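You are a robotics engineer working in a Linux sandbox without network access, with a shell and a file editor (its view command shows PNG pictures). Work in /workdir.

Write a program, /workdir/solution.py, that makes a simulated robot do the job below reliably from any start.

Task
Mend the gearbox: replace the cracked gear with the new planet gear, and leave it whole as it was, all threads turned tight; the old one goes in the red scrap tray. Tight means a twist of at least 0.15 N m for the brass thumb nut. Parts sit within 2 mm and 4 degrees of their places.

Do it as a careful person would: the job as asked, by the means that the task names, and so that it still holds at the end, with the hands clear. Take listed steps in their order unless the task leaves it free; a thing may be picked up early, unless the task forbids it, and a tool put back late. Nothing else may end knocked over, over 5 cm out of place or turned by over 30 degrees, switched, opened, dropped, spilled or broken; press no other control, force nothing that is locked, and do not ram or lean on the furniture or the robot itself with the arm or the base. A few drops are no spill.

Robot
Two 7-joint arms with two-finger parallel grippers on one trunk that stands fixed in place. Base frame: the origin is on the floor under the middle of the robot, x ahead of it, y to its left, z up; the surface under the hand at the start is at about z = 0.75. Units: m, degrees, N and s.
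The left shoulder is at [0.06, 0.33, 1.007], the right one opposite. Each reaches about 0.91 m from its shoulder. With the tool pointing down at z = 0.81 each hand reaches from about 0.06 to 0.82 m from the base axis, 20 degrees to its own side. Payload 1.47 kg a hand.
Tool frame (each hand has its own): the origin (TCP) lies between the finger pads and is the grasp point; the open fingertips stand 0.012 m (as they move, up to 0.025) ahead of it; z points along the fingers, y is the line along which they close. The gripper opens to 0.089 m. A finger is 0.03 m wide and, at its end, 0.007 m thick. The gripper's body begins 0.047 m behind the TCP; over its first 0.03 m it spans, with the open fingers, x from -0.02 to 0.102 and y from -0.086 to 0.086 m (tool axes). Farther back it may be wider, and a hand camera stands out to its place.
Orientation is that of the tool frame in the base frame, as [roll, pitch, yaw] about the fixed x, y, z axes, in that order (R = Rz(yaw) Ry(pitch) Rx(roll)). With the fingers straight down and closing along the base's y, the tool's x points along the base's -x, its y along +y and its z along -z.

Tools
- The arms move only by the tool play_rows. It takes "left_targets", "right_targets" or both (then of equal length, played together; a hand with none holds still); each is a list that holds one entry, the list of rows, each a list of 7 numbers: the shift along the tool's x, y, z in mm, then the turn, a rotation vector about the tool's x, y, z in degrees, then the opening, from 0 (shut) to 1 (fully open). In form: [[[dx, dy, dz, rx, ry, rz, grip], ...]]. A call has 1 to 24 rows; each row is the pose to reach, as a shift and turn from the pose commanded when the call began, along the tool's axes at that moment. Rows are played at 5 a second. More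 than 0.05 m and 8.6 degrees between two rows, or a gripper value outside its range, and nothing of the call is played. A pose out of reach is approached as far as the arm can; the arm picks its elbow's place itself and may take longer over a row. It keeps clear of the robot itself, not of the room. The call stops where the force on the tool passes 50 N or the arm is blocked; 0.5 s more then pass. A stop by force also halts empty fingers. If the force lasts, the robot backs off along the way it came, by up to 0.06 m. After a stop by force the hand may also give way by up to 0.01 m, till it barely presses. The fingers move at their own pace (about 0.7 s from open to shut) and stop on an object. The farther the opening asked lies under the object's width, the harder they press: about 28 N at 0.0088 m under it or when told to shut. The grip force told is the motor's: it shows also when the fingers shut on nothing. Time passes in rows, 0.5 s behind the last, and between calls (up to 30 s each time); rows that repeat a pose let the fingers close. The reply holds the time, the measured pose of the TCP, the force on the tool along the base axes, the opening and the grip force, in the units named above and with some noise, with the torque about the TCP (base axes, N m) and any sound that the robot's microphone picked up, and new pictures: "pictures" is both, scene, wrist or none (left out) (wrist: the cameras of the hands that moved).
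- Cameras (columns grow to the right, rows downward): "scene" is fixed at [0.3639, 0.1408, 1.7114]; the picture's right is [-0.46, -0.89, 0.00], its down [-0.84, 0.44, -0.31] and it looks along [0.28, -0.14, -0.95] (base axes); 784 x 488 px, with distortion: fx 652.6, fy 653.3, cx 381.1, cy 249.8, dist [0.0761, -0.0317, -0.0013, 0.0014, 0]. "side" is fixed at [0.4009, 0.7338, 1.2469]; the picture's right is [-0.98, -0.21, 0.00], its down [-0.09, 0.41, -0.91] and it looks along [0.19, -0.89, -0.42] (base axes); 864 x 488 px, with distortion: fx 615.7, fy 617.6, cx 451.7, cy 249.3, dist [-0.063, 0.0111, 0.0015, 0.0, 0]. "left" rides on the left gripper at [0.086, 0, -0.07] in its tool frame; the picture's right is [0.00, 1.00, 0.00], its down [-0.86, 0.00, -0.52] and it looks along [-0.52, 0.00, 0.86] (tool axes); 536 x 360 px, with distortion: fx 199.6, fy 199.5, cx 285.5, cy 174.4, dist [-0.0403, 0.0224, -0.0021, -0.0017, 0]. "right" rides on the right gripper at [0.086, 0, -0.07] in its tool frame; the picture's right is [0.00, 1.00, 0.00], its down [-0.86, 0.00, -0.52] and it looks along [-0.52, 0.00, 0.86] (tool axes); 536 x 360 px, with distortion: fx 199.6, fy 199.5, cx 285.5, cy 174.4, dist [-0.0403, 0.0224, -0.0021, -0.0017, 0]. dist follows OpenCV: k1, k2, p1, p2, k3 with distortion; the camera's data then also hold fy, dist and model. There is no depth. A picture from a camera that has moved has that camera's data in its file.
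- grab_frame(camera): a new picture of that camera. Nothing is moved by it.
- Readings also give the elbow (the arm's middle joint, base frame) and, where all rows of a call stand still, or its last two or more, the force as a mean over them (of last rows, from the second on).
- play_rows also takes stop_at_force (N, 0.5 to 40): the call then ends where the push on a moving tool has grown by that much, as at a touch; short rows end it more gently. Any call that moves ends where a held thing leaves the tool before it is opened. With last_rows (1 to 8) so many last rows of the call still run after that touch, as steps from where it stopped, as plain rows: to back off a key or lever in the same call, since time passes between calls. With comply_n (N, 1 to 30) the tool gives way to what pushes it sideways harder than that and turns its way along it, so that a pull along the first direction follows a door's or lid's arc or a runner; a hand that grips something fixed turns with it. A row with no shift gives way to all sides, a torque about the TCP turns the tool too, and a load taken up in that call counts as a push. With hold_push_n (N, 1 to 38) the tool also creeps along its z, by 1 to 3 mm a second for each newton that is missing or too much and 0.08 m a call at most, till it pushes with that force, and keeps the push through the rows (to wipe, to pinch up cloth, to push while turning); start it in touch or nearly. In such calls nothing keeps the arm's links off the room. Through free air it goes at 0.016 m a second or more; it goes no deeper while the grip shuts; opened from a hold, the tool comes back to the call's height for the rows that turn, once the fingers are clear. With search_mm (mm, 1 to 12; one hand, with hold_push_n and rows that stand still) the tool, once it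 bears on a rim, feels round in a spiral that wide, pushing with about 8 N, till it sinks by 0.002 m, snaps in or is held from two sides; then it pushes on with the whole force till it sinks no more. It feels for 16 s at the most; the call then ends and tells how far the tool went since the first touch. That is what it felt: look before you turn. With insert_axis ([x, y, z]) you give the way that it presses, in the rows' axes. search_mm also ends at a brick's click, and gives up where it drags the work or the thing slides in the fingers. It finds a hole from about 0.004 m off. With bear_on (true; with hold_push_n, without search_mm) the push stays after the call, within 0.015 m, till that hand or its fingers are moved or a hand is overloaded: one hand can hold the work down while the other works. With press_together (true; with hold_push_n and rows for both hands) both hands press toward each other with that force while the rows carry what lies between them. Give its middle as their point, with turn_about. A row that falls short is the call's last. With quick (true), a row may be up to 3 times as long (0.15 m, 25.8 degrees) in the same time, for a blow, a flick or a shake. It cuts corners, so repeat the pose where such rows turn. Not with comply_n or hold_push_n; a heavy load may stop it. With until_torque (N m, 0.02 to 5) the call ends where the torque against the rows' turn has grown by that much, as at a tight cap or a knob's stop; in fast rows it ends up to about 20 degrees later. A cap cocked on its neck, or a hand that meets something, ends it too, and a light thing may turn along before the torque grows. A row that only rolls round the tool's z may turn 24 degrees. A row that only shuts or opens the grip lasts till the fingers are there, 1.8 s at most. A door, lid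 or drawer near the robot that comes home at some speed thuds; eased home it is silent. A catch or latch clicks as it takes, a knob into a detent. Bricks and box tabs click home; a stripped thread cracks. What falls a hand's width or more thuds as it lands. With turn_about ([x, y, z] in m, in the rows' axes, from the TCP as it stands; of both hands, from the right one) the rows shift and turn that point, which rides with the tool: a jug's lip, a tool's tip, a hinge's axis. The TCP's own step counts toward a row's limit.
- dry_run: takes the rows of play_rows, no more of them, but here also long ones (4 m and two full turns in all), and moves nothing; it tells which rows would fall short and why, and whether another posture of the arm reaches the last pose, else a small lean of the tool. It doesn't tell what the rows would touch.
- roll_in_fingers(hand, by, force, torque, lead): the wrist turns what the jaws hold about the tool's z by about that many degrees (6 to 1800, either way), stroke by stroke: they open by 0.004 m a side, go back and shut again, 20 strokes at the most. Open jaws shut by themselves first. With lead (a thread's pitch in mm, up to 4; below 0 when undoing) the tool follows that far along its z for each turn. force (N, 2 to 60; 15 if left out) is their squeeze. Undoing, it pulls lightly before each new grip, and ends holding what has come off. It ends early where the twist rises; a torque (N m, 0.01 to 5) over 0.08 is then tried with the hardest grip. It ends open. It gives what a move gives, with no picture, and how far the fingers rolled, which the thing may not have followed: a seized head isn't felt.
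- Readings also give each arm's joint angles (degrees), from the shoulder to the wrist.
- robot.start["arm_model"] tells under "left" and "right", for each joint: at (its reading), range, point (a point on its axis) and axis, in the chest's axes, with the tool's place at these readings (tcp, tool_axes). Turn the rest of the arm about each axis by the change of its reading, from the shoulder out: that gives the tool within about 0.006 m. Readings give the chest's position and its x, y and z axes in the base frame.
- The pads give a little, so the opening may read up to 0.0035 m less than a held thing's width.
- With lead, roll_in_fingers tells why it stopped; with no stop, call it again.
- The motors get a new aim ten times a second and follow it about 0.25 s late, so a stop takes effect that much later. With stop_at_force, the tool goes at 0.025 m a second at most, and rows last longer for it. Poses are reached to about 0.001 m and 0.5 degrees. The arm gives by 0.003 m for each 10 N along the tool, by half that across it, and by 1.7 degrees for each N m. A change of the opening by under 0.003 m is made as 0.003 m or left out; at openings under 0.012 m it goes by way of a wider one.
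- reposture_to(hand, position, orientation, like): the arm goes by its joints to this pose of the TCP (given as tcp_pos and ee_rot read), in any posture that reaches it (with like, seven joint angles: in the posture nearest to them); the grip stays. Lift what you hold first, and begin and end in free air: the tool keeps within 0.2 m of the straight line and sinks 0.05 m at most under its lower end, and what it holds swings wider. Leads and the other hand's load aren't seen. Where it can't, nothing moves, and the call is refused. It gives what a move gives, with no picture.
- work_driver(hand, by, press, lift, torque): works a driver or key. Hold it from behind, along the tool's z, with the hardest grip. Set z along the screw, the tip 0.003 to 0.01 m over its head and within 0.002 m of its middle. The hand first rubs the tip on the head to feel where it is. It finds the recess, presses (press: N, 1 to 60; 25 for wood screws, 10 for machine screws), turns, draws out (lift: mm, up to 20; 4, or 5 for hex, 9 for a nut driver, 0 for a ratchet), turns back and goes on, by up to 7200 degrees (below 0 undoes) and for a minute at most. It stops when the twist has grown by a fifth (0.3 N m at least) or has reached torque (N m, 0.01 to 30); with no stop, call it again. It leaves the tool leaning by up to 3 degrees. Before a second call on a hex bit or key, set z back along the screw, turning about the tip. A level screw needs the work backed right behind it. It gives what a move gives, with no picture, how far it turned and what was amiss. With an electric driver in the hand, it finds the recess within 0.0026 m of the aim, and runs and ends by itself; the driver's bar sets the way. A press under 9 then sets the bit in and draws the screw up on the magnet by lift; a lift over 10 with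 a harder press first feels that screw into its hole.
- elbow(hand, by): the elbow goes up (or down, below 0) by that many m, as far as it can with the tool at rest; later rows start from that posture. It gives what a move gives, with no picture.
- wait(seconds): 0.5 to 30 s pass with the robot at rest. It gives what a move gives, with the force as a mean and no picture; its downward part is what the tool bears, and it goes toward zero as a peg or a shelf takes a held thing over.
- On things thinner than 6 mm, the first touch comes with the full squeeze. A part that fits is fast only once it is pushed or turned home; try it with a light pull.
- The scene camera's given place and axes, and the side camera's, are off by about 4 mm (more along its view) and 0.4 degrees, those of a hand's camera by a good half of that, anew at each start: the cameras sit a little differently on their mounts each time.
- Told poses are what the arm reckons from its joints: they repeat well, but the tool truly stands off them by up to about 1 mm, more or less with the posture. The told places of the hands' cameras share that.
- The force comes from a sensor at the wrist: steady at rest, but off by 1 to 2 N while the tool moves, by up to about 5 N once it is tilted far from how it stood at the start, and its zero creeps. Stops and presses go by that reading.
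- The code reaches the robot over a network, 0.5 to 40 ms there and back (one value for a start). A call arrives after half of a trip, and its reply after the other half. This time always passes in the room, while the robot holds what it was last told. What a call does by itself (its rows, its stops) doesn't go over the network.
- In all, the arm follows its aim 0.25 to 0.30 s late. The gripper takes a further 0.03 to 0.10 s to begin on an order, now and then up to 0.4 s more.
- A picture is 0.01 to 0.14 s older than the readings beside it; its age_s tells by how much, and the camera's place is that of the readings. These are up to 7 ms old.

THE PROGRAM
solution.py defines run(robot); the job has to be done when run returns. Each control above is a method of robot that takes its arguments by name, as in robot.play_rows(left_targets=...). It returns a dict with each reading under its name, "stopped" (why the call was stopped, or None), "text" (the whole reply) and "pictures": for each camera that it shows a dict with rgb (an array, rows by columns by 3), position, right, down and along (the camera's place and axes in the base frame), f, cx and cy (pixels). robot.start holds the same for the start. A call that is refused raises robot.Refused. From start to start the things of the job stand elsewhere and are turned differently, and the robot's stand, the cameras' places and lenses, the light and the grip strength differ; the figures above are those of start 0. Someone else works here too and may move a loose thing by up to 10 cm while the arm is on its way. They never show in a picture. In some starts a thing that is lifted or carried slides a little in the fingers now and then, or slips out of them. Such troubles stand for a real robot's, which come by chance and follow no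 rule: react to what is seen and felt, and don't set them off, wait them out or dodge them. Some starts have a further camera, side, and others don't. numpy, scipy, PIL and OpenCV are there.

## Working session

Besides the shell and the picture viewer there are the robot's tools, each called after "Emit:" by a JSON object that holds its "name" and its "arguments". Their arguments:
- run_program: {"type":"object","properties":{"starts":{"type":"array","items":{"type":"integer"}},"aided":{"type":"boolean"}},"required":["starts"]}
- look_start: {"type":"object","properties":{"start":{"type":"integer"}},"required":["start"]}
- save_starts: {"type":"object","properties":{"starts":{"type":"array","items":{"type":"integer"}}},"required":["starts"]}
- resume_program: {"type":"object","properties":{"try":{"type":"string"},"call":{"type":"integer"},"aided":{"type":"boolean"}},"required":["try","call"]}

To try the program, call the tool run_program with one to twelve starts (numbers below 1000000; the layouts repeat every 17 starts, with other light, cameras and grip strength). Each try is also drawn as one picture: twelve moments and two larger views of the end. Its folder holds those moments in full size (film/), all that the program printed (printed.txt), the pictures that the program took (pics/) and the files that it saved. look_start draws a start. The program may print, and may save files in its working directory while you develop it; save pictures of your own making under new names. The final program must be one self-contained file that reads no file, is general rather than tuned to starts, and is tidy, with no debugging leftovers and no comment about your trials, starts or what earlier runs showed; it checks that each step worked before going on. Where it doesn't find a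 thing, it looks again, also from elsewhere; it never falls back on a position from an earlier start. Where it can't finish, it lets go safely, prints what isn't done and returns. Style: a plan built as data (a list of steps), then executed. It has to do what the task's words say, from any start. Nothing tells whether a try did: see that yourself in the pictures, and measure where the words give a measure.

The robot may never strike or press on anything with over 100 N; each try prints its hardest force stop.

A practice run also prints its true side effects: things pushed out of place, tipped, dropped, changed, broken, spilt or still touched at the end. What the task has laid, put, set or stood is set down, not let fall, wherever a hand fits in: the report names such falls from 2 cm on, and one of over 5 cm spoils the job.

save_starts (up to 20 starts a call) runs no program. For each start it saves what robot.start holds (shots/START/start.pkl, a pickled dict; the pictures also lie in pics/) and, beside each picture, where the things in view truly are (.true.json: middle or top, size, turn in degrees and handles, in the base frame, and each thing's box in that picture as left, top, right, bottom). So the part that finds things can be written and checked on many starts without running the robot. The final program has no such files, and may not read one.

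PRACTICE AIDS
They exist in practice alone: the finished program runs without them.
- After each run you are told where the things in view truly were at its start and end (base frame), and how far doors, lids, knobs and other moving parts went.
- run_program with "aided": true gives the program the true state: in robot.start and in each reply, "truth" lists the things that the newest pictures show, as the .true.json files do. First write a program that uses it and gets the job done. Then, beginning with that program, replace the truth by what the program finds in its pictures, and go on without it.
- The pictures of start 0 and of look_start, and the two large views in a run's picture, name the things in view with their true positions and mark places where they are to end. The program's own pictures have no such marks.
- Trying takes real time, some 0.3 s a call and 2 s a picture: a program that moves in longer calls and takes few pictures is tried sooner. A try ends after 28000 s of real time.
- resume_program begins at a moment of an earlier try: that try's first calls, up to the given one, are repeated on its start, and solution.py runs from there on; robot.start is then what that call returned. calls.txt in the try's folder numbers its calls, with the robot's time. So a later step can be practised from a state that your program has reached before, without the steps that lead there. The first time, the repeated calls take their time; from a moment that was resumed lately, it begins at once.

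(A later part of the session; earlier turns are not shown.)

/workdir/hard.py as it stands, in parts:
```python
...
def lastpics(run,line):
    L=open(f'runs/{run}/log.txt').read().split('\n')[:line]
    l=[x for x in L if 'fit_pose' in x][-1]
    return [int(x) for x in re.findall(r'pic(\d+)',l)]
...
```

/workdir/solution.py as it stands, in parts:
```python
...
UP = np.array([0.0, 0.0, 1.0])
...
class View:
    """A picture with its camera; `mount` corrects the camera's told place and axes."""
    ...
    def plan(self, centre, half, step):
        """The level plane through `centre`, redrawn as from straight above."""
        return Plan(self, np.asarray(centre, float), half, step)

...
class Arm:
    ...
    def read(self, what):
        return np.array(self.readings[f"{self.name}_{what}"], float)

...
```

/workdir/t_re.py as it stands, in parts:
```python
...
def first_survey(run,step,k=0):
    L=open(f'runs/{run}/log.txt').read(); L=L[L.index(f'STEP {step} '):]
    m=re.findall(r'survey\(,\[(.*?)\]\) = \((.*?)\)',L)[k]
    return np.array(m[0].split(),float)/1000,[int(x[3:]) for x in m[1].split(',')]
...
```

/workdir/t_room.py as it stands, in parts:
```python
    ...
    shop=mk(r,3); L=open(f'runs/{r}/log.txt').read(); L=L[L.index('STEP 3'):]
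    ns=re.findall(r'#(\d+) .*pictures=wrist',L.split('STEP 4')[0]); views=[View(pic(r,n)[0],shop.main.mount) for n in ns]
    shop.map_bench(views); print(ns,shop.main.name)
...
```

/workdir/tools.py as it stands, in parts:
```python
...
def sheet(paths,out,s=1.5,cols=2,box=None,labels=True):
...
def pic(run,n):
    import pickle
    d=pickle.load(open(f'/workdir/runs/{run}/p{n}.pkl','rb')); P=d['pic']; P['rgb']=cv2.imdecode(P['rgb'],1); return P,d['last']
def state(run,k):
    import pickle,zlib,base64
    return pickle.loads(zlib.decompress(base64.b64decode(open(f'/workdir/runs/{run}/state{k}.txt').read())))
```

Emit:
{"name": "run_program", "arguments": {"starts": [87,88,89,90,91,92,93,94,95,96,97,98], "aided": false}}

```text
start 87: the program ran to its end; ended at 813 s after 488 calls; force stops 0; side effects: none; picture: runs/033_start87/film.png
truly, at the start (base frame, m): sun gear middle [0.586, 0.08, 0.811], turned -90.0 degrees; planet gear middle [0.616, 0.08, 0.811], turned 10.0 degrees; planet gear middle [0.574, -0.02, 0.762], turned 117.0 degrees; planet gear middle [0.571, 0.054, 0.811], turned -110.0 degrees; ring gear middle [0.586, 0.08, 0.811], turned -90.0 degrees; gearbox cover middle [0.586, 0.08, 0.826], turned -90.0 degrees; brass thumb nut middle [0.616, 0.08, 0.837], turned -90.0 degrees; brass thumb nut middle [0.571, 0.106, 0.837], turned -90.0 degrees; brass thumb nut middle [0.571, 0.054, 0.837], turned -90.0 degrees; cracked gear middle [0.571, 0.106, 0.811], turned 130.0 degrees; scrap top [0.716, -0.09, 0.756], turned -90.0 degrees; nozzle case middle [0.471, 0.415, 0.773], turned -90.0 degrees
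truly, at the end (base frame, m): sun gear middle [0.586, 0.08, 0.811], turned -90.0 degrees; planet gear middle [0.616, 0.08, 0.811], turned 10.0 degrees; planet gear middle [0.571, 0.106, 0.811], turned 131.0 degrees; planet gear middle [0.571, 0.054, 0.811], turned -110.0 degrees; ring gear middle [0.586, 0.08, 0.811], turned -90.0 degrees; gearbox cover middle [0.586, 0.08, 0.826], turned -90.0 degrees; brass thumb nut middle [0.616, 0.08, 0.837], turned -21.0 degrees; brass thumb nut middle [0.571, 0.106, 0.837], turned -42.0 degrees; brass thumb nut middle [0.571, 0.054, 0.837], turned -25.0 degrees; cracked gear middle [0.712, -0.088, 0.766], turned 101.0 degrees; scrap top [0.716, -0.09, 0.756], turned -90.0 degrees; nozzle case middle [0.471, 0.415, 0.773], turned -90.0 degrees; glue stick middle [0.561, 0.415, 0.793], turned -90.0 degrees; grease pot middle [0.471, 0.495, 0.771], turned -90.0 degrees; cleaner bottle middle [0.561, 0.495, 0.8], turned -90.0 degrees
trying again: the fingers did not get hold of the new gear
the first nut is tight at 0.25 N m
the second nut is tight at 0.19 N m
the third nut is tight at 0.20 N m
the gearbox is mended

start 88: the program ran to its end; ended at 762 s after 451 calls; force stops 0; side effects: none; picture: runs/033_start88/film.png
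truly, at the start (base frame, m): sun gear middle [0.586, 0.08, 0.811], turned -90.0 degrees; planet gear middle [0.616, 0.08, 0.811], turned 10.0 degrees; planet gear middle [0.619, 0.172, 0.762], turned -43.0 degrees; planet gear middle [0.571, 0.054, 0.811], turned -110.0 degrees; ring gear middle [0.586, 0.08, 0.811], turned -90.0 degrees; gearbox cover middle [0.586, 0.08, 0.826], turned -90.0 degrees; brass thumb nut middle [0.616, 0.08, 0.837], turned -90.0 degrees; brass thumb nut middle [0.571, 0.106, 0.837], turned -90.0 degrees; brass thumb nut middle [0.571, 0.054, 0.837], turned -90.0 degrees; cracked gear middle [0.571, 0.106, 0.811], turned 130.0 degrees; scrap top [0.56, -0.076, 0.756], turned 144.0 degrees; nozzle case middle [0.471, 0.415, 0.773], turned -90.0 degrees; glue stick middle [0.561, 0.415, 0.793], turned -90.0 degrees; red scrap tray middle [0.56, -0.076, 0.763], turned 144.0 degrees; grease pot middle [0.471, 0.495, 0.771], turned -90.0 degrees; cleaner bottle middle [0.561, 0.495, 0.8], turned -90.0 degrees
truly, at the end (base frame, m): sun gear middle [0.586, 0.08, 0.811], turned -90.0 degrees; planet gear middle [0.616, 0.08, 0.811], turned 10.0 degrees; planet gear middle [0.571, 0.106, 0.811], turned -150.0 degrees; planet gear middle [0.571, 0.054, 0.811], turned -110.0 degrees; ring gear middle [0.586, 0.08, 0.811], turned -90.0 degrees; gearbox cover middle [0.586, 0.08, 0.826], turned -90.0 degrees; brass thumb nut middle [0.616, 0.08, 0.837], turned -27.0 degrees; brass thumb nut middle [0.571, 0.106, 0.837], turned -36.0 degrees; brass thumb nut middle [0.571, 0.054, 0.837], turned -30.0 degrees; cracked gear middle [0.561, -0.079, 0.766], turned 88.0 degrees; scrap top [0.56, -0.076, 0.756], turned 144.0 degrees; glue stick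 middle [0.561, 0.415, 0.793], turned -90.0 degrees; cleaner bottle middle [0.561, 0.495, 0.8], turned -90.0 degrees
the first nut is tight at 0.24 N m
the second nut is tight at 0.24 N m
the third nut is tight at 0.23 N m
the gearbox is mended

start 89: the program ran to its end; ended at 775 s after 454 calls; force stops 0; side effects: none; picture: runs/033_start89/film.png
truly, at the start (base frame, m): sun gear middle [0.636, -0.02, 0.811], turned -90.0 degrees; planet gear middle [0.666, -0.02, 0.811], turned 10.0 degrees; planet gear middle [0.585, -0.099, 0.762], turned 173.0 degrees; planet gear middle [0.621, -0.046, 0.811], turned -110.0 degrees; ring gear middle [0.636, -0.02, 0.811], turned -90.0 degrees; gearbox cover middle [0.636, -0.02, 0.826], turned -90.0 degrees; brass thumb nut middle [0.666, -0.02, 0.837], turned -90.0 degrees; brass thumb nut middle [0.621, 0.006, 0.837], turned -90.0 degrees; brass thumb nut middle [0.621, -0.046, 0.837], turned -90.0 degrees; cracked gear middle [0.621, 0.006, 0.811], turned 130.0 degrees; scrap top [0.766, -0.19, 0.756], turned -90.0 degrees; nozzle case middle [0.521, 0.315, 0.773], turned -90.0 degrees; glue stick middle [0.611, 0.315, 0.793], turned -90.0 degrees
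truly, at the end (base frame, m): sun gear middle [0.636, -0.02, 0.811], turned -88.0 degrees; planet gear middle [0.666, -0.02, 0.811], turned 10.0 degrees; planet gear middle [0.621, 0.006, 0.811], turned 67.0 degrees; planet gear middle [0.621, -0.045, 0.811], turned -112.0 degrees; ring gear middle [0.636, -0.019, 0.811], turned -90.0 degrees; gearbox cover middle [0.636, -0.02, 0.826], turned -90.0 degrees; brass thumb nut middle [0.666, -0.02, 0.837], turned -21.0 degrees; brass thumb nut middle [0.621, 0.006, 0.837], turned -29.0 degrees; brass thumb nut middle [0.621, -0.046, 0.837], turned -90.0 degrees; cracked gear middle [0.766, -0.189, 0.766], turned 65.0 degrees; scrap top [0.766, -0.19, 0.756], turned -90.0 degrees; nozzle case middle [0.521, 0.315, 0.773], turned -90.0 degrees; grease pot middle [0.521, 0.395, 0.771], turned -90.0 degrees; glue stick middle [0.611, 0.315, 0.793], turned -90.0 degrees; cleaner bottle middle [0.611, 0.395, 0.8], turned -90.0 degrees
the first nut is tight at 0.23 N m
the second nut is tight at 0.27 N m
trying again: the fingers did not get hold of the third nut
the third nut is tight at 0.21 N m
the gearbox is mended

start 90: the program ran to its end; ended at 774 s after 456 calls; force stops 0; side effects: none; picture: runs/033_start90/film.png
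truly, at the start (base frame, m): sun gear middle [0.586, 0.08, 0.811], turned -90.0 degrees; planet gear middle [0.616, 0.08, 0.811], turned 10.0 degrees; planet gear middle [0.674, 0.017, 0.762], turned -97.0 degrees; planet gear middle [0.571, 0.054, 0.811], turned -110.0 degrees; ring gear middle [0.586, 0.08, 0.811], turned -90.0 degrees; gearbox cover middle [0.586, 0.08, 0.826], turned -90.0 degrees; brass thumb nut middle [0.616, 0.08, 0.837], turned -90.0 degrees; brass thumb nut middle [0.571, 0.106, 0.837], turned -90.0 degrees; brass thumb nut middle [0.571, 0.054, 0.837], turned -90.0 degrees; cracked gear middle [0.571, 0.106, 0.811], turned 130.0 degrees; scrap top [0.633, -0.088, 0.756], turned -41.0 degrees; glue stick middle [0.561, 0.415, 0.793], turned -90.0 degrees; nozzle case middle [0.471, 0.415, 0.773], turned -90.0 degrees; red scrap tray middle [0.633, -0.088, 0.763], turned -41.0 degrees; cleaner bottle middle [0.561, 0.495, 0.8], turned -90.0 degrees; grease pot middle [0.471, 0.495, 0.771], turned -90.0 degrees
truly, at the end (base frame, m): sun gear middle [0.586, 0.08, 0.811], turned -90.0 degrees; planet gear middle [0.616, 0.08, 0.811], turned 10.0 degrees; planet gear middle [0.571, 0.106, 0.811], turned -89.0 degrees; planet gear middle [0.571, 0.054, 0.811], turned -110.0 degrees; ring gear middle [0.586, 0.08, 0.811], turned -90.0 degrees; gearbox cover middle [0.586, 0.08, 0.826], turned -90.0 degrees; brass thumb nut middle [0.616, 0.08, 0.837], turned -54.0 degrees; brass thumb nut middle [0.571, 0.106, 0.837], turned -39.0 degrees; brass thumb nut middle [0.571, 0.054, 0.837], turned -25.0 degrees; cracked gear middle [0.633, -0.091, 0.766], turned 81.0 degrees; scrap top [0.633, -0.088, 0.756], turned -41.0 degrees; nozzle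 case middle [0.471, 0.415, 0.773], turned -90.0 degrees; glue stick middle [0.561, 0.415, 0.793], turned -90.0 degrees; grease pot middle [0.471, 0.495, 0.771], turned -90.0 degrees; cleaner bottle middle [0.561, 0.495, 0.8], turned -90.0 degrees
the first nut is tight at 0.23 N m
the second nut is tight at 0.24 N m
the third nut is tight at 0.22 N m
the gearbox is mended

start 91: the program ran to its end; ended at 884 s after 495 calls; force stops 0; side effects: none; picture: runs/033_start91/film.png
truly, at the start (base frame, m): sun gear middle [0.586, 0.08, 0.811], turned -90.0 degrees; planet gear middle [0.616, 0.08, 0.811], turned 10.0 degrees; planet gear middle [0.551, -0.126, 0.762], turned 149.0 degrees; planet gear middle [0.571, 0.054, 0.811], turned -110.0 degrees; ring gear middle [0.586, 0.08, 0.811], turned -90.0 degrees; gearbox cover middle [0.586, 0.08, 0.826], turned -90.0 degrees; brass thumb nut middle [0.616, 0.08, 0.837], turned -90.0 degrees; brass thumb nut middle [0.571, 0.106, 0.837], turned -90.0 degrees; brass thumb nut middle [0.571, 0.054, 0.837], turned -90.0 degrees; cracked gear middle [0.571, 0.106, 0.811], turned 130.0 degrees; scrap top [0.69, 0.083, 0.756], turned 80.0 degrees; nozzle case middle [0.471, 0.415, 0.773], turned -90.0 degrees; glue stick middle [0.561, 0.415, 0.793], turned -90.0 degrees; grease pot middle [0.471, 0.495, 0.771], turned -90.0 degrees; red scrap tray middle [0.69, 0.083, 0.763], turned 80.0 degrees; cleaner bottle middle [0.561, 0.495, 0.8], turned -90.0 degrees
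truly, at the end (base frame, m): sun gear middle [0.586, 0.08, 0.811], turned -95.0 degrees; planet gear middle [0.616, 0.08, 0.811], turned 12.0 degrees; planet gear middle [0.571, 0.106, 0.811], turned 172.0 degrees; planet gear middle [0.571, 0.054, 0.811], turned -109.0 degrees; ring gear middle [0.586, 0.08, 0.811], turned -89.0 degrees; gearbox cover middle [0.586, 0.08, 0.826], turned -90.0 degrees; brass thumb nut middle [0.616, 0.08, 0.837], turned -27.0 degrees; brass thumb nut middle [0.571, 0.106, 0.837], turned -102.0 degrees; brass thumb nut middle [0.571, 0.054, 0.837], turned -27.0 degrees; cracked gear middle [0.69, 0.082, 0.766], turned 40.0 degrees; scrap top [0.69, 0.083, 0.756], turned 80.0 degrees; glue stick middle [0.561, 0.415, 0.793], turned -90.0 degrees; cleaner bottle middle [0.561, 0.495, 0.8], turned -90.0 degrees
trying again: the cover slipped out of the fingers
the first nut is tight at 0.22 N m
the second nut is tight at 0.26 N m
the third nut is tight at 0.20 N m
the gearbox is mended

start 92: the program ran to its end; ended at 844 s after 487 calls; force stops 0; side effects: none; picture: runs/033_start92/film.png
truly, at the start (base frame, m): sun gear middle [0.636, 0.03, 0.811], turned -90.0 degrees; planet gear middle [0.666, 0.03, 0.811], turned 10.0 degrees; planet gear middle [0.749, -0.088, 0.762], turned -171.0 degrees; planet gear middle [0.621, 0.004, 0.811], turned -110.0 degrees; ring gear middle [0.636, 0.03, 0.811], turned -90.0 degrees; gearbox cover middle [0.636, 0.03, 0.826], turned -90.0 degrees; brass thumb nut middle [0.666, 0.03, 0.837], turned -90.0 degrees; brass thumb nut middle [0.621, 0.056, 0.837], turned -90.0 degrees; brass thumb nut middle [0.621, 0.004, 0.837], turned -90.0 degrees; cracked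 gear middle [0.621, 0.056, 0.811], turned 130.0 degrees; scrap top [0.62, -0.134, 0.756], turned 148.0 degrees; nozzle case middle [0.521, 0.365, 0.773], turned -90.0 degrees; glue stick middle [0.611, 0.365, 0.793], turned -90.0 degrees; grease pot middle [0.521, 0.445, 0.771], turned -90.0 degrees; cleaner bottle middle [0.611, 0.445, 0.8], turned -90.0 degrees; red scrap tray middle [0.62, -0.134, 0.763], turned 148.0 degrees
truly, at the end (base frame, m): sun gear middle [0.636, 0.03, 0.811], turned -90.0 degrees; planet gear middle [0.666, 0.03, 0.811], turned 10.0 degrees; planet gear middle [0.621, 0.056, 0.811], turned -150.0 degrees; planet gear middle [0.621, 0.004, 0.811], turned -110.0 degrees; ring gear middle [0.636, 0.03, 0.811], turned -90.0 degrees; gearbox cover middle [0.636, 0.03, 0.826], turned -90.0 degrees; brass thumb nut middle [0.666, 0.03, 0.837], turned -11.0 degrees; brass thumb nut middle [0.621, 0.056, 0.837], turned -42.0 degrees; brass thumb nut middle [0.621, 0.004, 0.837], turned -27.0 degrees; cracked gear middle [0.618, -0.132, 0.766], turned 81.0 degrees; scrap top [0.62, -0.134, 0.756], turned 148.0 degrees; nozzle case middle [0.521, 0.365, 0.773], turned -90.0 degrees; glue stick middle [0.611, 0.365, 0.793], turned -90.0 degrees; grease pot middle [0.521, 0.445, 0.771], turned -90.0 degrees; cleaner bottle middle [0.611, 0.445, 0.8], turned -90.0 degrees
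the first nut is tight at 0.20 N m
the second nut is tight at 0.19 N m
the third nut is tight at 0.23 N m
the gearbox is mended

start 93: the program ran to its end; ended at 786 s after 466 calls; force stops 0; side effects: none; picture: runs/033_start93/film.png
truly, at the start (base frame, m): sun gear middle [0.586, 0.08, 0.811], turned -90.0 degrees; planet gear middle [0.616, 0.08, 0.811], turned 10.0 degrees; planet gear middle [0.596, -0.028, 0.762], turned -158.0 degrees; planet gear middle [0.571, 0.054, 0.811], turned -110.0 degrees; ring gear middle [0.586, 0.08, 0.811], turned -90.0 degrees; gearbox cover middle [0.586, 0.08, 0.826], turned -90.0 degrees; brass thumb nut middle [0.616, 0.08, 0.837], turned -90.0 degrees; brass thumb nut middle [0.571, 0.106, 0.837], turned -90.0 degrees; brass thumb nut middle [0.571, 0.054, 0.837], turned -90.0 degrees; cracked gear middle [0.571, 0.106, 0.811], turned 130.0 degrees; scrap top [0.716, -0.09, 0.756], turned -90.0 degrees; red scrap tray middle [0.716, -0.09, 0.763], turned -90.0 degrees; nozzle case middle [0.471, 0.415, 0.773], turned -90.0 degrees; glue stick middle [0.561, 0.415, 0.793], turned -90.0 degrees
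truly, at the end (base frame, m): sun gear middle [0.586, 0.08, 0.811], turned -90.0 degrees; planet gear middle [0.616, 0.08, 0.811], turned 10.0 degrees; planet gear middle [0.571, 0.106, 0.811], turned -150.0 degrees; planet gear middle [0.571, 0.054, 0.811], turned -110.0 degrees; ring gear middle [0.586, 0.08, 0.811], turned -90.0 degrees; gearbox cover middle [0.586, 0.08, 0.826], turned -90.0 degrees; brass thumb nut middle [0.616, 0.08, 0.837], turned -22.0 degrees; brass thumb nut middle [0.571, 0.106, 0.837], turned -38.0 degrees; brass thumb nut middle [0.571, 0.054, 0.837], turned -25.0 degrees; cracked gear middle [0.715, -0.087, 0.766], turned 98.0 degrees; scrap top [0.716, -0.09, 0.756], turned -90.0 degrees; nozzle case middle [0.471, 0.415, 0.773], turned -90.0 degrees; glue stick middle [0.561, 0.415, 0.793], turned -90.0 degrees; grease pot middle [0.471, 0.495, 0.771], turned -90.0 degrees; cleaner bottle middle [0.561, 0.495, 0.8], turned -90.0 degrees
the first nut is tight at 0.25 N m
the second nut is tight at 0.22 N m
the third nut is tight at 0.19 N m
the gearbox is mended

start 94: the program ran to its end; ended at 825 s after 478 calls; force stops 0; side effects: none; picture: runs/033_start94/film.png
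truly, at the start (base frame, m): sun gear middle [0.586, 0.08, 0.811], turned -90.0 degrees; planet gear middle [0.616, 0.08, 0.811], turned 10.0 degrees; planet gear middle [0.581, 0.179, 0.762], turned -20.0 degrees; planet gear middle [0.571, 0.054, 0.811], turned -110.0 degrees; ring gear middle [0.586, 0.08, 0.811], turned -90.0 degrees; gearbox cover middle [0.586, 0.08, 0.826], turned -90.0 degrees; brass thumb nut middle [0.616, 0.08, 0.837], turned -90.0 degrees; brass thumb nut middle [0.571, 0.106, 0.837], turned -90.0 degrees; brass thumb nut middle [0.571, 0.054, 0.837], turned -90.0 degrees; cracked gear middle [0.571, 0.106, 0.811], turned 130.0 degrees; scrap top [0.506, -0.053, 0.756], turned 55.0 degrees; red scrap tray middle [0.506, -0.053, 0.763], turned 55.0 degrees; nozzle case middle [0.471, 0.415, 0.773], turned -90.0 degrees; glue stick middle [0.561, 0.415, 0.793], turned -90.0 degrees; grease pot middle [0.471, 0.495, 0.771], turned -90.0 degrees; cleaner bottle middle [0.561, 0.495, 0.8], turned -90.0 degrees
truly, at the end (base frame, m): sun gear middle [0.586, 0.08, 0.811], turned -90.0 degrees; planet gear middle [0.616, 0.08, 0.811], turned 10.0 degrees; planet gear middle [0.571, 0.106, 0.811], turned -31.0 degrees; planet gear middle [0.571, 0.054, 0.811], turned -111.0 degrees; ring gear middle [0.586, 0.081, 0.811], turned -90.0 degrees; gearbox cover middle [0.586, 0.08, 0.826], turned -90.0 degrees; brass thumb nut middle [0.616, 0.08, 0.837], turned -28.0 degrees; brass thumb nut middle [0.571, 0.106, 0.837], turned -37.0 degrees; brass thumb nut middle [0.571, 0.054, 0.837], turned -43.0 degrees; cracked gear middle [0.507, -0.056, 0.766], turned 135.0 degrees; scrap top [0.506, -0.053, 0.756], turned 55.0 degrees; glue stick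 middle [0.561, 0.415, 0.793], turned -90.0 degrees; cleaner bottle middle [0.561, 0.495, 0.8], turned -90.0 degrees
trying again: the fingers did not get hold of the new gear
the first nut is tight at 0.23 N m
the second nut is tight at 0.23 N m
the third nut is tight at 0.23 N m
the gearbox is mended

start 95: the program ran to its end; ended at 734 s after 455 calls; force stops 0; side effects: none; picture: runs/033_start95/film.png
truly, at the start (base frame, m): sun gear middle [0.586, 0.03, 0.811], turned -90.0 degrees; planet gear middle [0.616, 0.03, 0.811], turned 10.0 degrees; planet gear middle [0.516, -0.05, 0.762], turned 154.0 degrees; planet gear middle [0.571, 0.004, 0.811], turned -110.0 degrees; ring gear middle [0.586, 0.03, 0.811], turned -90.0 degrees; gearbox cover middle [0.586, 0.03, 0.826], turned -90.0 degrees; brass thumb nut middle [0.616, 0.03, 0.837], turned -90.0 degrees; brass thumb nut middle [0.571, 0.056, 0.837], turned -90.0 degrees; brass thumb nut middle [0.571, 0.004, 0.837], turned -90.0 degrees; cracked gear middle [0.571, 0.056, 0.811], turned 130.0 degrees; scrap top [0.695, 0.026, 0.756], turned 145.0 degrees; nozzle case middle [0.471, 0.365, 0.773], turned -90.0 degrees; glue stick middle [0.561, 0.365, 0.793], turned -90.0 degrees; grease pot middle [0.471, 0.445, 0.771], turned -90.0 degrees; cleaner bottle middle [0.561, 0.445, 0.8], turned -90.0 degrees
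truly, at the end (base frame, m): sun gear middle [0.586, 0.03, 0.811], turned -90.0 degrees; planet gear middle [0.616, 0.03, 0.811], turned 10.0 degrees; planet gear middle [0.571, 0.056, 0.811], turned -150.0 degrees; planet gear middle [0.571, 0.004, 0.811], turned -110.0 degrees; ring gear middle [0.586, 0.03, 0.811], turned -90.0 degrees; gearbox cover middle [0.586, 0.03, 0.826], turned -90.0 degrees; brass thumb nut middle [0.616, 0.03, 0.837], turned -13.0 degrees; brass thumb nut middle [0.571, 0.056, 0.837], turned -31.0 degrees; brass thumb nut middle [0.571, 0.004, 0.837], turned -29.0 degrees; cracked gear middle [0.694, 0.024, 0.766], turned 40.0 degrees; scrap top [0.695, 0.026, 0.756], turned 145.0 degrees; nozzle case middle [0.471, 0.365, 0.773], turned -90.0 degrees; glue stick middle [0.561, 0.365, 0.793], turned -90.0 degrees; cleaner bottle middle [0.561, 0.445, 0.8], turned -90.0 degrees
the first nut is tight at 0.24 N m
the second nut is tight at 0.19 N m
the third nut is tight at 0.21 N m
the gearbox is mended

start 96: the program ran to its end; ended at 1173 s after 648 calls; force stops 0; side effects: none; picture: runs/033_start96/film.png
truly, at the start (base frame, m): sun gear middle [0.586, 0.08, 0.811], turned -90.0 degrees; planet gear middle [0.616, 0.08, 0.811], turned 10.0 degrees; planet gear middle [0.652, 0.148, 0.762], turned -86.0 degrees; planet gear middle [0.571, 0.054, 0.811], turned -110.0 degrees; ring gear middle [0.586, 0.08, 0.811], turned -90.0 degrees; gearbox cover middle [0.586, 0.08, 0.826], turned -90.0 degrees; brass thumb nut middle [0.616, 0.08, 0.837], turned -90.0 degrees; brass thumb nut middle [0.571, 0.106, 0.837], turned -90.0 degrees; brass thumb nut middle [0.571, 0.054, 0.837], turned -90.0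 degrees; cracked gear middle [0.571, 0.106, 0.811], turned 130.0 degrees; scrap top [0.716, -0.09, 0.756], turned -90.0 degrees; nozzle case middle [0.471, 0.415, 0.773], turned -90.0 degrees; glue stick middle [0.561, 0.415, 0.793], turned -90.0 degrees; red scrap tray middle [0.716, -0.09, 0.763], turned -90.0 degrees; grease pot middle [0.471, 0.495, 0.771], turned -90.0 degrees; cleaner bottle middle [0.561, 0.495, 0.8], turned -90.0 degrees
truly, at the end (base frame, m): sun gear middle [0.586, 0.08, 0.811], turned -90.0 degrees; planet gear middle [0.616, 0.08, 0.811], turned 11.0 degrees; planet gear middle [0.571, 0.106, 0.811], turned -170.0 degrees; planet gear middle [0.571, 0.054, 0.811], turned -111.0 degrees; ring gear middle [0.586, 0.081, 0.811], turned -90.0 degrees; gearbox cover middle [0.586, 0.08, 0.826], turned -90.0 degrees; brass thumb nut middle [0.616, 0.08, 0.837], turned -21.0 degrees; brass thumb nut middle [0.571, 0.106, 0.837], turned -38.0 degrees; brass thumb nut middle [0.571, 0.054, 0.837], turned -156.0 degrees; cracked gear middle [0.717, -0.089, 0.766], turned 95.0 degrees; scrap top [0.716, -0.09, 0.756], turned -90.0 degrees; nozzle case middle [0.471, 0.415, 0.773], turned -90.0 degrees; glue stick middle [0.561, 0.415, 0.793], turned -90.0 degrees; grease pot middle [0.471, 0.495, 0.771], turned -90.0 degrees; cleaner bottle middle [0.561, 0.495, 0.8], turned -90.0 degrees
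trying again: the third nut slipped out of the fingers
trying again: the third nut slipped out of the fingers
trying again: the cover slipped out of the fingers
the first nut is tight at 0.28 N m
the second nut is tight at 0.24 N m
the third nut is tight at 0.24 N m
the gearbox is mended

start 97: the program ran to its end; ended at 819 s after 482 calls; force stops 0; side effects: none; picture: runs/033_start97/film.png
truly, at the start (base frame, m): sun gear middle [0.636, 0.03, 0.811], turned -90.0 degrees; planet gear middle [0.666, 0.03, 0.811], turned 10.0 degrees; planet gear middle [0.728, 0.054, 0.762], turned 176.0 degrees; planet gear middle [0.621, 0.004, 0.811], turned -110.0 degrees; ring gear middle [0.636, 0.03, 0.811], turned -90.0 degrees; gearbox cover middle [0.636, 0.03, 0.826], turned -90.0 degrees; brass thumb nut middle [0.666, 0.03, 0.837], turned -90.0 degrees; brass thumb nut middle [0.621, 0.056, 0.837], turned -90.0 degrees; brass thumb nut middle [0.621, 0.004, 0.837], turned -90.0 degrees; cracked gear middle [0.621, 0.056, 0.811], turned 130.0 degrees; scrap top [0.679, -0.125, 0.756], turned -153.0 degrees; red scrap tray middle [0.679, -0.125, 0.763], turned -153.0 degrees; nozzle case middle [0.521, 0.365, 0.773], turned -90.0 degrees
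truly, at the end (base frame, m): sun gear middle [0.636, 0.03, 0.811], turned -90.0 degrees; planet gear middle [0.666, 0.03, 0.811], turned 10.0 degrees; planet gear middle [0.621, 0.056, 0.811], turned -89.0 degrees; planet gear middle [0.621, 0.004, 0.811], turned -110.0 degrees; ring gear middle [0.636, 0.03, 0.811], turned -90.0 degrees; gearbox cover middle [0.636, 0.031, 0.826], turned -90.0 degrees; brass thumb nut middle [0.666, 0.03, 0.837], turned -12.0 degrees; brass thumb nut middle [0.621, 0.056, 0.837], turned -25.0 degrees; brass thumb nut middle [0.621, 0.004, 0.837], turned -27.0 degrees; cracked gear middle [0.676, -0.128, 0.766], turned 70.0 degrees; scrap top [0.679, -0.125, 0.756], turned -153.0 degrees; nozzle case middle [0.521, 0.365, 0.773], turned -90.0 degrees; grease pot middle [0.521, 0.445, 0.771], turned -90.0 degrees; glue stick middle [0.611, 0.365, 0.793], turned -90.0 degrees; cleaner bottle middle [0.611, 0.445, 0.8], turned -90.0 degrees
the first nut is tight at 0.23 N m
the second nut is tight at 0.25 N m
the third nut is tight at 0.21 N m
the gearbox is mended

start 98: the program ran to its end; ended at 759 s after 456 calls; force stops 0; side effects: none; picture: runs/033_start98/film.png
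truly, at the start (base frame, m): sun gear middle [0.586, -0.02, 0.811], turned -90.0 degrees; planet gear middle [0.616, -0.02, 0.811], turned 10.0 degrees; planet gear middle [0.426, -0.091, 0.76], turned 101.0 degrees; planet gear middle [0.571, -0.046, 0.811], turned -110.0 degrees; ring gear middle [0.586, -0.02, 0.811], turned -90.0 degrees; gearbox cover middle [0.586, -0.02, 0.826], turned -90.0 degrees; brass thumb nut middle [0.616, -0.02, 0.837], turned -90.0 degrees; brass thumb nut middle [0.571, 0.006, 0.837], turned -90.0 degrees; brass thumb nut middle [0.571, -0.046, 0.837], turned -90.0 degrees; cracked gear middle [0.571, 0.006, 0.811], turned 130.0 degrees; scrap top [0.543, 0.101, 0.756], turned -17.0 degrees; red scrap tray middle [0.543, 0.101, 0.763], turned -17.0 degrees; nozzle case middle [0.471, 0.315, 0.773], turned -90.0 degrees; glue stick middle [0.561, 0.315, 0.793], turned -90.0 degrees; grease pot middle [0.471, 0.395, 0.771], turned -90.0 degrees
truly, at the end (base frame, m): sun gear middle [0.586, -0.02, 0.811], turned -90.0 degrees; planet gear middle [0.616, -0.02, 0.811], turned 10.0 degrees; planet gear middle [0.571, 0.006, 0.811], turned 110.0 degrees; planet gear middle [0.571, -0.046, 0.811], turned -110.0 degrees; ring gear middle [0.586, -0.02, 0.811], turned -90.0 degrees; gearbox cover middle [0.586, -0.02, 0.826], turned -90.0 degrees; brass thumb nut middle [0.616, -0.02, 0.837], turned -10.0 degrees; brass thumb nut middle [0.571, 0.006, 0.837], turned -40.0 degrees; brass thumb nut middle [0.571, -0.046, 0.837], turned -23.0 degrees; cracked gear middle [0.546, 0.1, 0.766], turned -100.0 degrees; scrap top [0.543, 0.101, 0.756], turned -17.0 degrees; nozzle case middle [0.471, 0.315, 0.773], turned -90.0 degrees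; glue stick middle [0.561, 0.315, 0.793], turned -90.0 degrees; grease pot middle [0.471, 0.395, 0.771], turned -90.0 degrees; cleaner bottle middle [0.561, 0.395, 0.8], turned -90.0 degrees
the first nut is tight at 0.23 N m
the second nut is tight at 0.27 N m
the third nut is tight at 0.25 N m
the gearbox is mended
```

View /workdir/runs/033_start91/film.png

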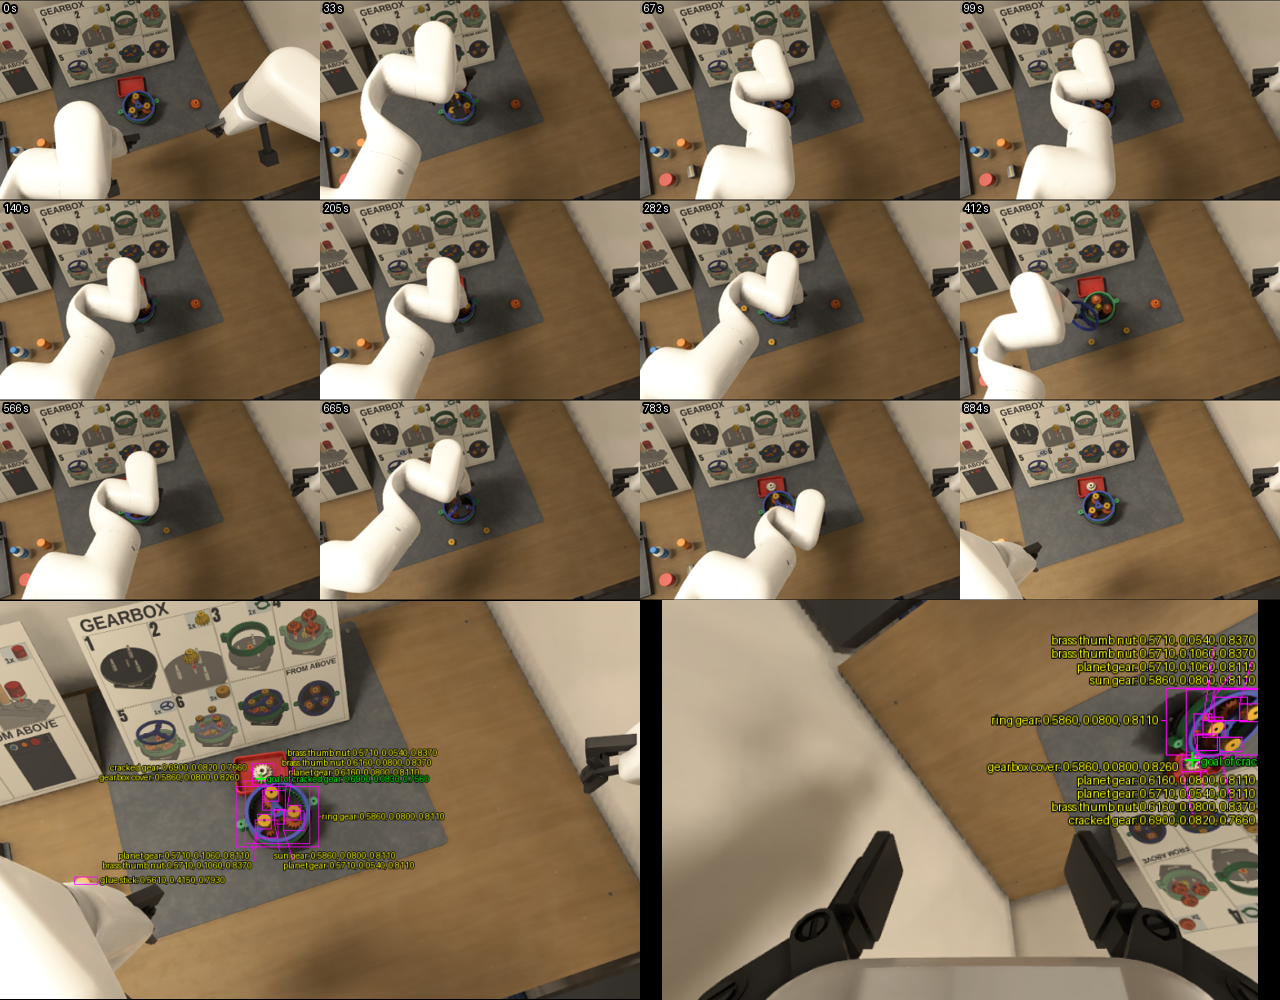

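```bash
cd /workdir && cmp solution.py runs/033_start91/solution.py && cp solution.py good_033.py && cp -r src src_v6 && ls runs/033_start91/pics | grep png | tr '\n' ' ' | cut -c1-900; echo; cat tools.py | head -40 | cut -c1-200; cat x_drop.py | cut -c1-200
```

```text
000_left.png 000_right.png 000_scene.png 000_side.png 006_scene.png 008_left.png 013_left.png 017_left.png 028_left.png 031_left.png 033_left.png 036_left.png 245_left.png 248_left.png 251_left.png 255_left.png 258_left.png 261_left.png 265_left.png 269_left.png 295_left.png 298_left.png 301_left.png 305_left.png 309_left.png 313_left.png 319_left.png 330_left.png 332_left.png 336_left.png 344_left.png 354_left.png 363_left.png 376_left.png 385_left.png 431_left.png 439_left.png 486_left.png 495_left.png 546_left.png 548_left.png 

import cv2, numpy as np
def crop(path, box, s, out):
    im=cv2.imread(path); l,t,r,b=box
    cv2.imwrite(out, cv2.resize(im[t:b,l:r],None,fx=s,fy=s,interpolation=cv2.INTER_CUBIC))
def sheet(paths,out,s=1.5,cols=2,box=None,labels=True):
    ims=[]
    for p in paths:
        im=cv2.imread(p) if isinstance(p,str) else p
        if box: l,t,r,b=box; im=im[t:b,l:r]
        im=cv2.resize(im,None,fx=s,fy=s,interpolation=cv2.INTER_CUBIC)
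        if labels and isinstance(p,str): cv2.putText(im,p.split('/')[-1][:-4],(4,16),0,0.5,(0,255,255),1)
        ims.append(im)
    H=max(i.shape[0] for i in ims); W=max(i.shape[1] for i in ims)
    ims=[cv2.copyMakeBorder(i,0,H-i.shape[0],0,W-i.shape[1],0) for i in ims]
    while len(ims)%cols: ims.append(ims[0]*0)
    cv2.imwrite(out,np.vstack([np.hstack(ims[i:i+cols]) for i in range(0,len(ims),cols)]))
def pic(run,n):
    import pickle
    d=pickle.load(open(f'/workdir/runs/{run}/p{n}.pkl','rb')); P=d['pic']; P['rgb']=cv2.imdecode(P['rgb'],1); return P,d['last']
def state(run,k):
    import pickle,zlib,base64
    return pickle.loads(zlib.decompress(base64.b64decode(open(f'/workdir/runs/{run}/state{k}.txt').read())))
# ---- dev only: lets go of a carried part on purpose, to practise the recovery
_rng = np.random.default_rng(0)
_DROP = {'at': None}
_play = Arm.play
def _play_inject(self, rows, **options):
    if self.held and not self.held.fitted and _DROP['at'] is not None and np.any(np.array(rows) != 0) and 'hold_push_n' not in options:
        cost = len(rows) * (2 if 'stop_at_force' in options and np.linalg.norm(rows[0][:3]) > 6 else 1) + 2
        if _DROP['at'] < cost:
            k = min(int(_DROP['at'] * (len(rows) + 2) / cost), len(rows)); _DROP['at'] = None
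            rows = (list(rows) + [rows[-1]] * 3)[:min(k + 2, 24)]; g = (self.span + 0.005) / self.STROKE
            r = self.robot.play_rows(**{f"{self.name}_targets": [[[*map(float, row), 0.0 if i < k else g] for i, row in enumerate(rows)]]})
            _LOG.write(f'INJECTED drop of {self.held.name} at {_r(self.tip)} row {k}\n')
            self.readings.update(r); self.follow(1.0); self.opening = 0.0
            return _play(self, [[0, 0, -25, 0, 0, 0]] if self.tip[2] < .86 else [np.zeros(6)]) and _play(self, [np.zeros(6)])
        _DROP['at'] -= cost
    return _play(self, rows, **options)
Arm.play = _play_inject
_SEED = 5
_CHANCE = dict(take_off_nut=(0.15, 9), take_off_cover=(0.2, 10), scrap_cracked_gear=(0.8, 18), fit_new_gear=(0.8, 20), fit_cover=(0.6, 16), screw_on_nut=(0.4, 18))
_done = set()
def _wrap(name, p, span):
    f = globals()[name]
    def g(shop, *a):
        if (name, a) not in _done:
            _done.add((name, a)); r = np.random.default_rng([_SEED, int(shop.centre[0] * 200), int(abs(shop.centre[1]) * 200), int(abs(shop.tray.place[1]) * 100), len(name), *a])
            _DROP['at'] = r.uniform(0, span) if r.uniform() < p else None
        try: return f(shop, *a)
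        finally: _DROP['at'] = None
    g.__name__ = name; globals()['dev_' + name] = g
for _k, _v in _CHANCE.items(): _wrap(_k, *_v)
```

```bash
cd /workdir && export OMP_NUM_THREADS=1 && cat > t_sun0.py <<'E'
import sys,re,glob,cv2,numpy as np
sys.path.insert(0,'.')
from solution import *
from tools import *
ims=[]
for run in ['024_start30','024_start33','024_start38','024_start45']:
    st=state(run,9); shop=st[0]; mount=st[1]['mount']; c=shop['centre']
    L=open(f'runs/{run}/log.txt').read()
    def pics(step):
        seg=L[L.index(f'STEP {step} '):L.index(f'STEP {step+1} ')]
        return [int(n) for n in re.findall(r'#(\d+) .*pictures=wrist',seg)]
    for n in pics(2)[:3]+pics(8)[-1:]:
        v=View(pic(run,n)[0],mount); p=v.plan(c+UP*0.058,0.078,0.0005)
        ims.append(cv2.cvtColor((255*(p.rgb/255)**0.7).astype(np.uint8),cv2.COLOR_RGB2BGR))
sheet(ims,'v/sun0.png',s=1,cols=4)
E
python3 t_sun0.py
```

```text
(no output)
```

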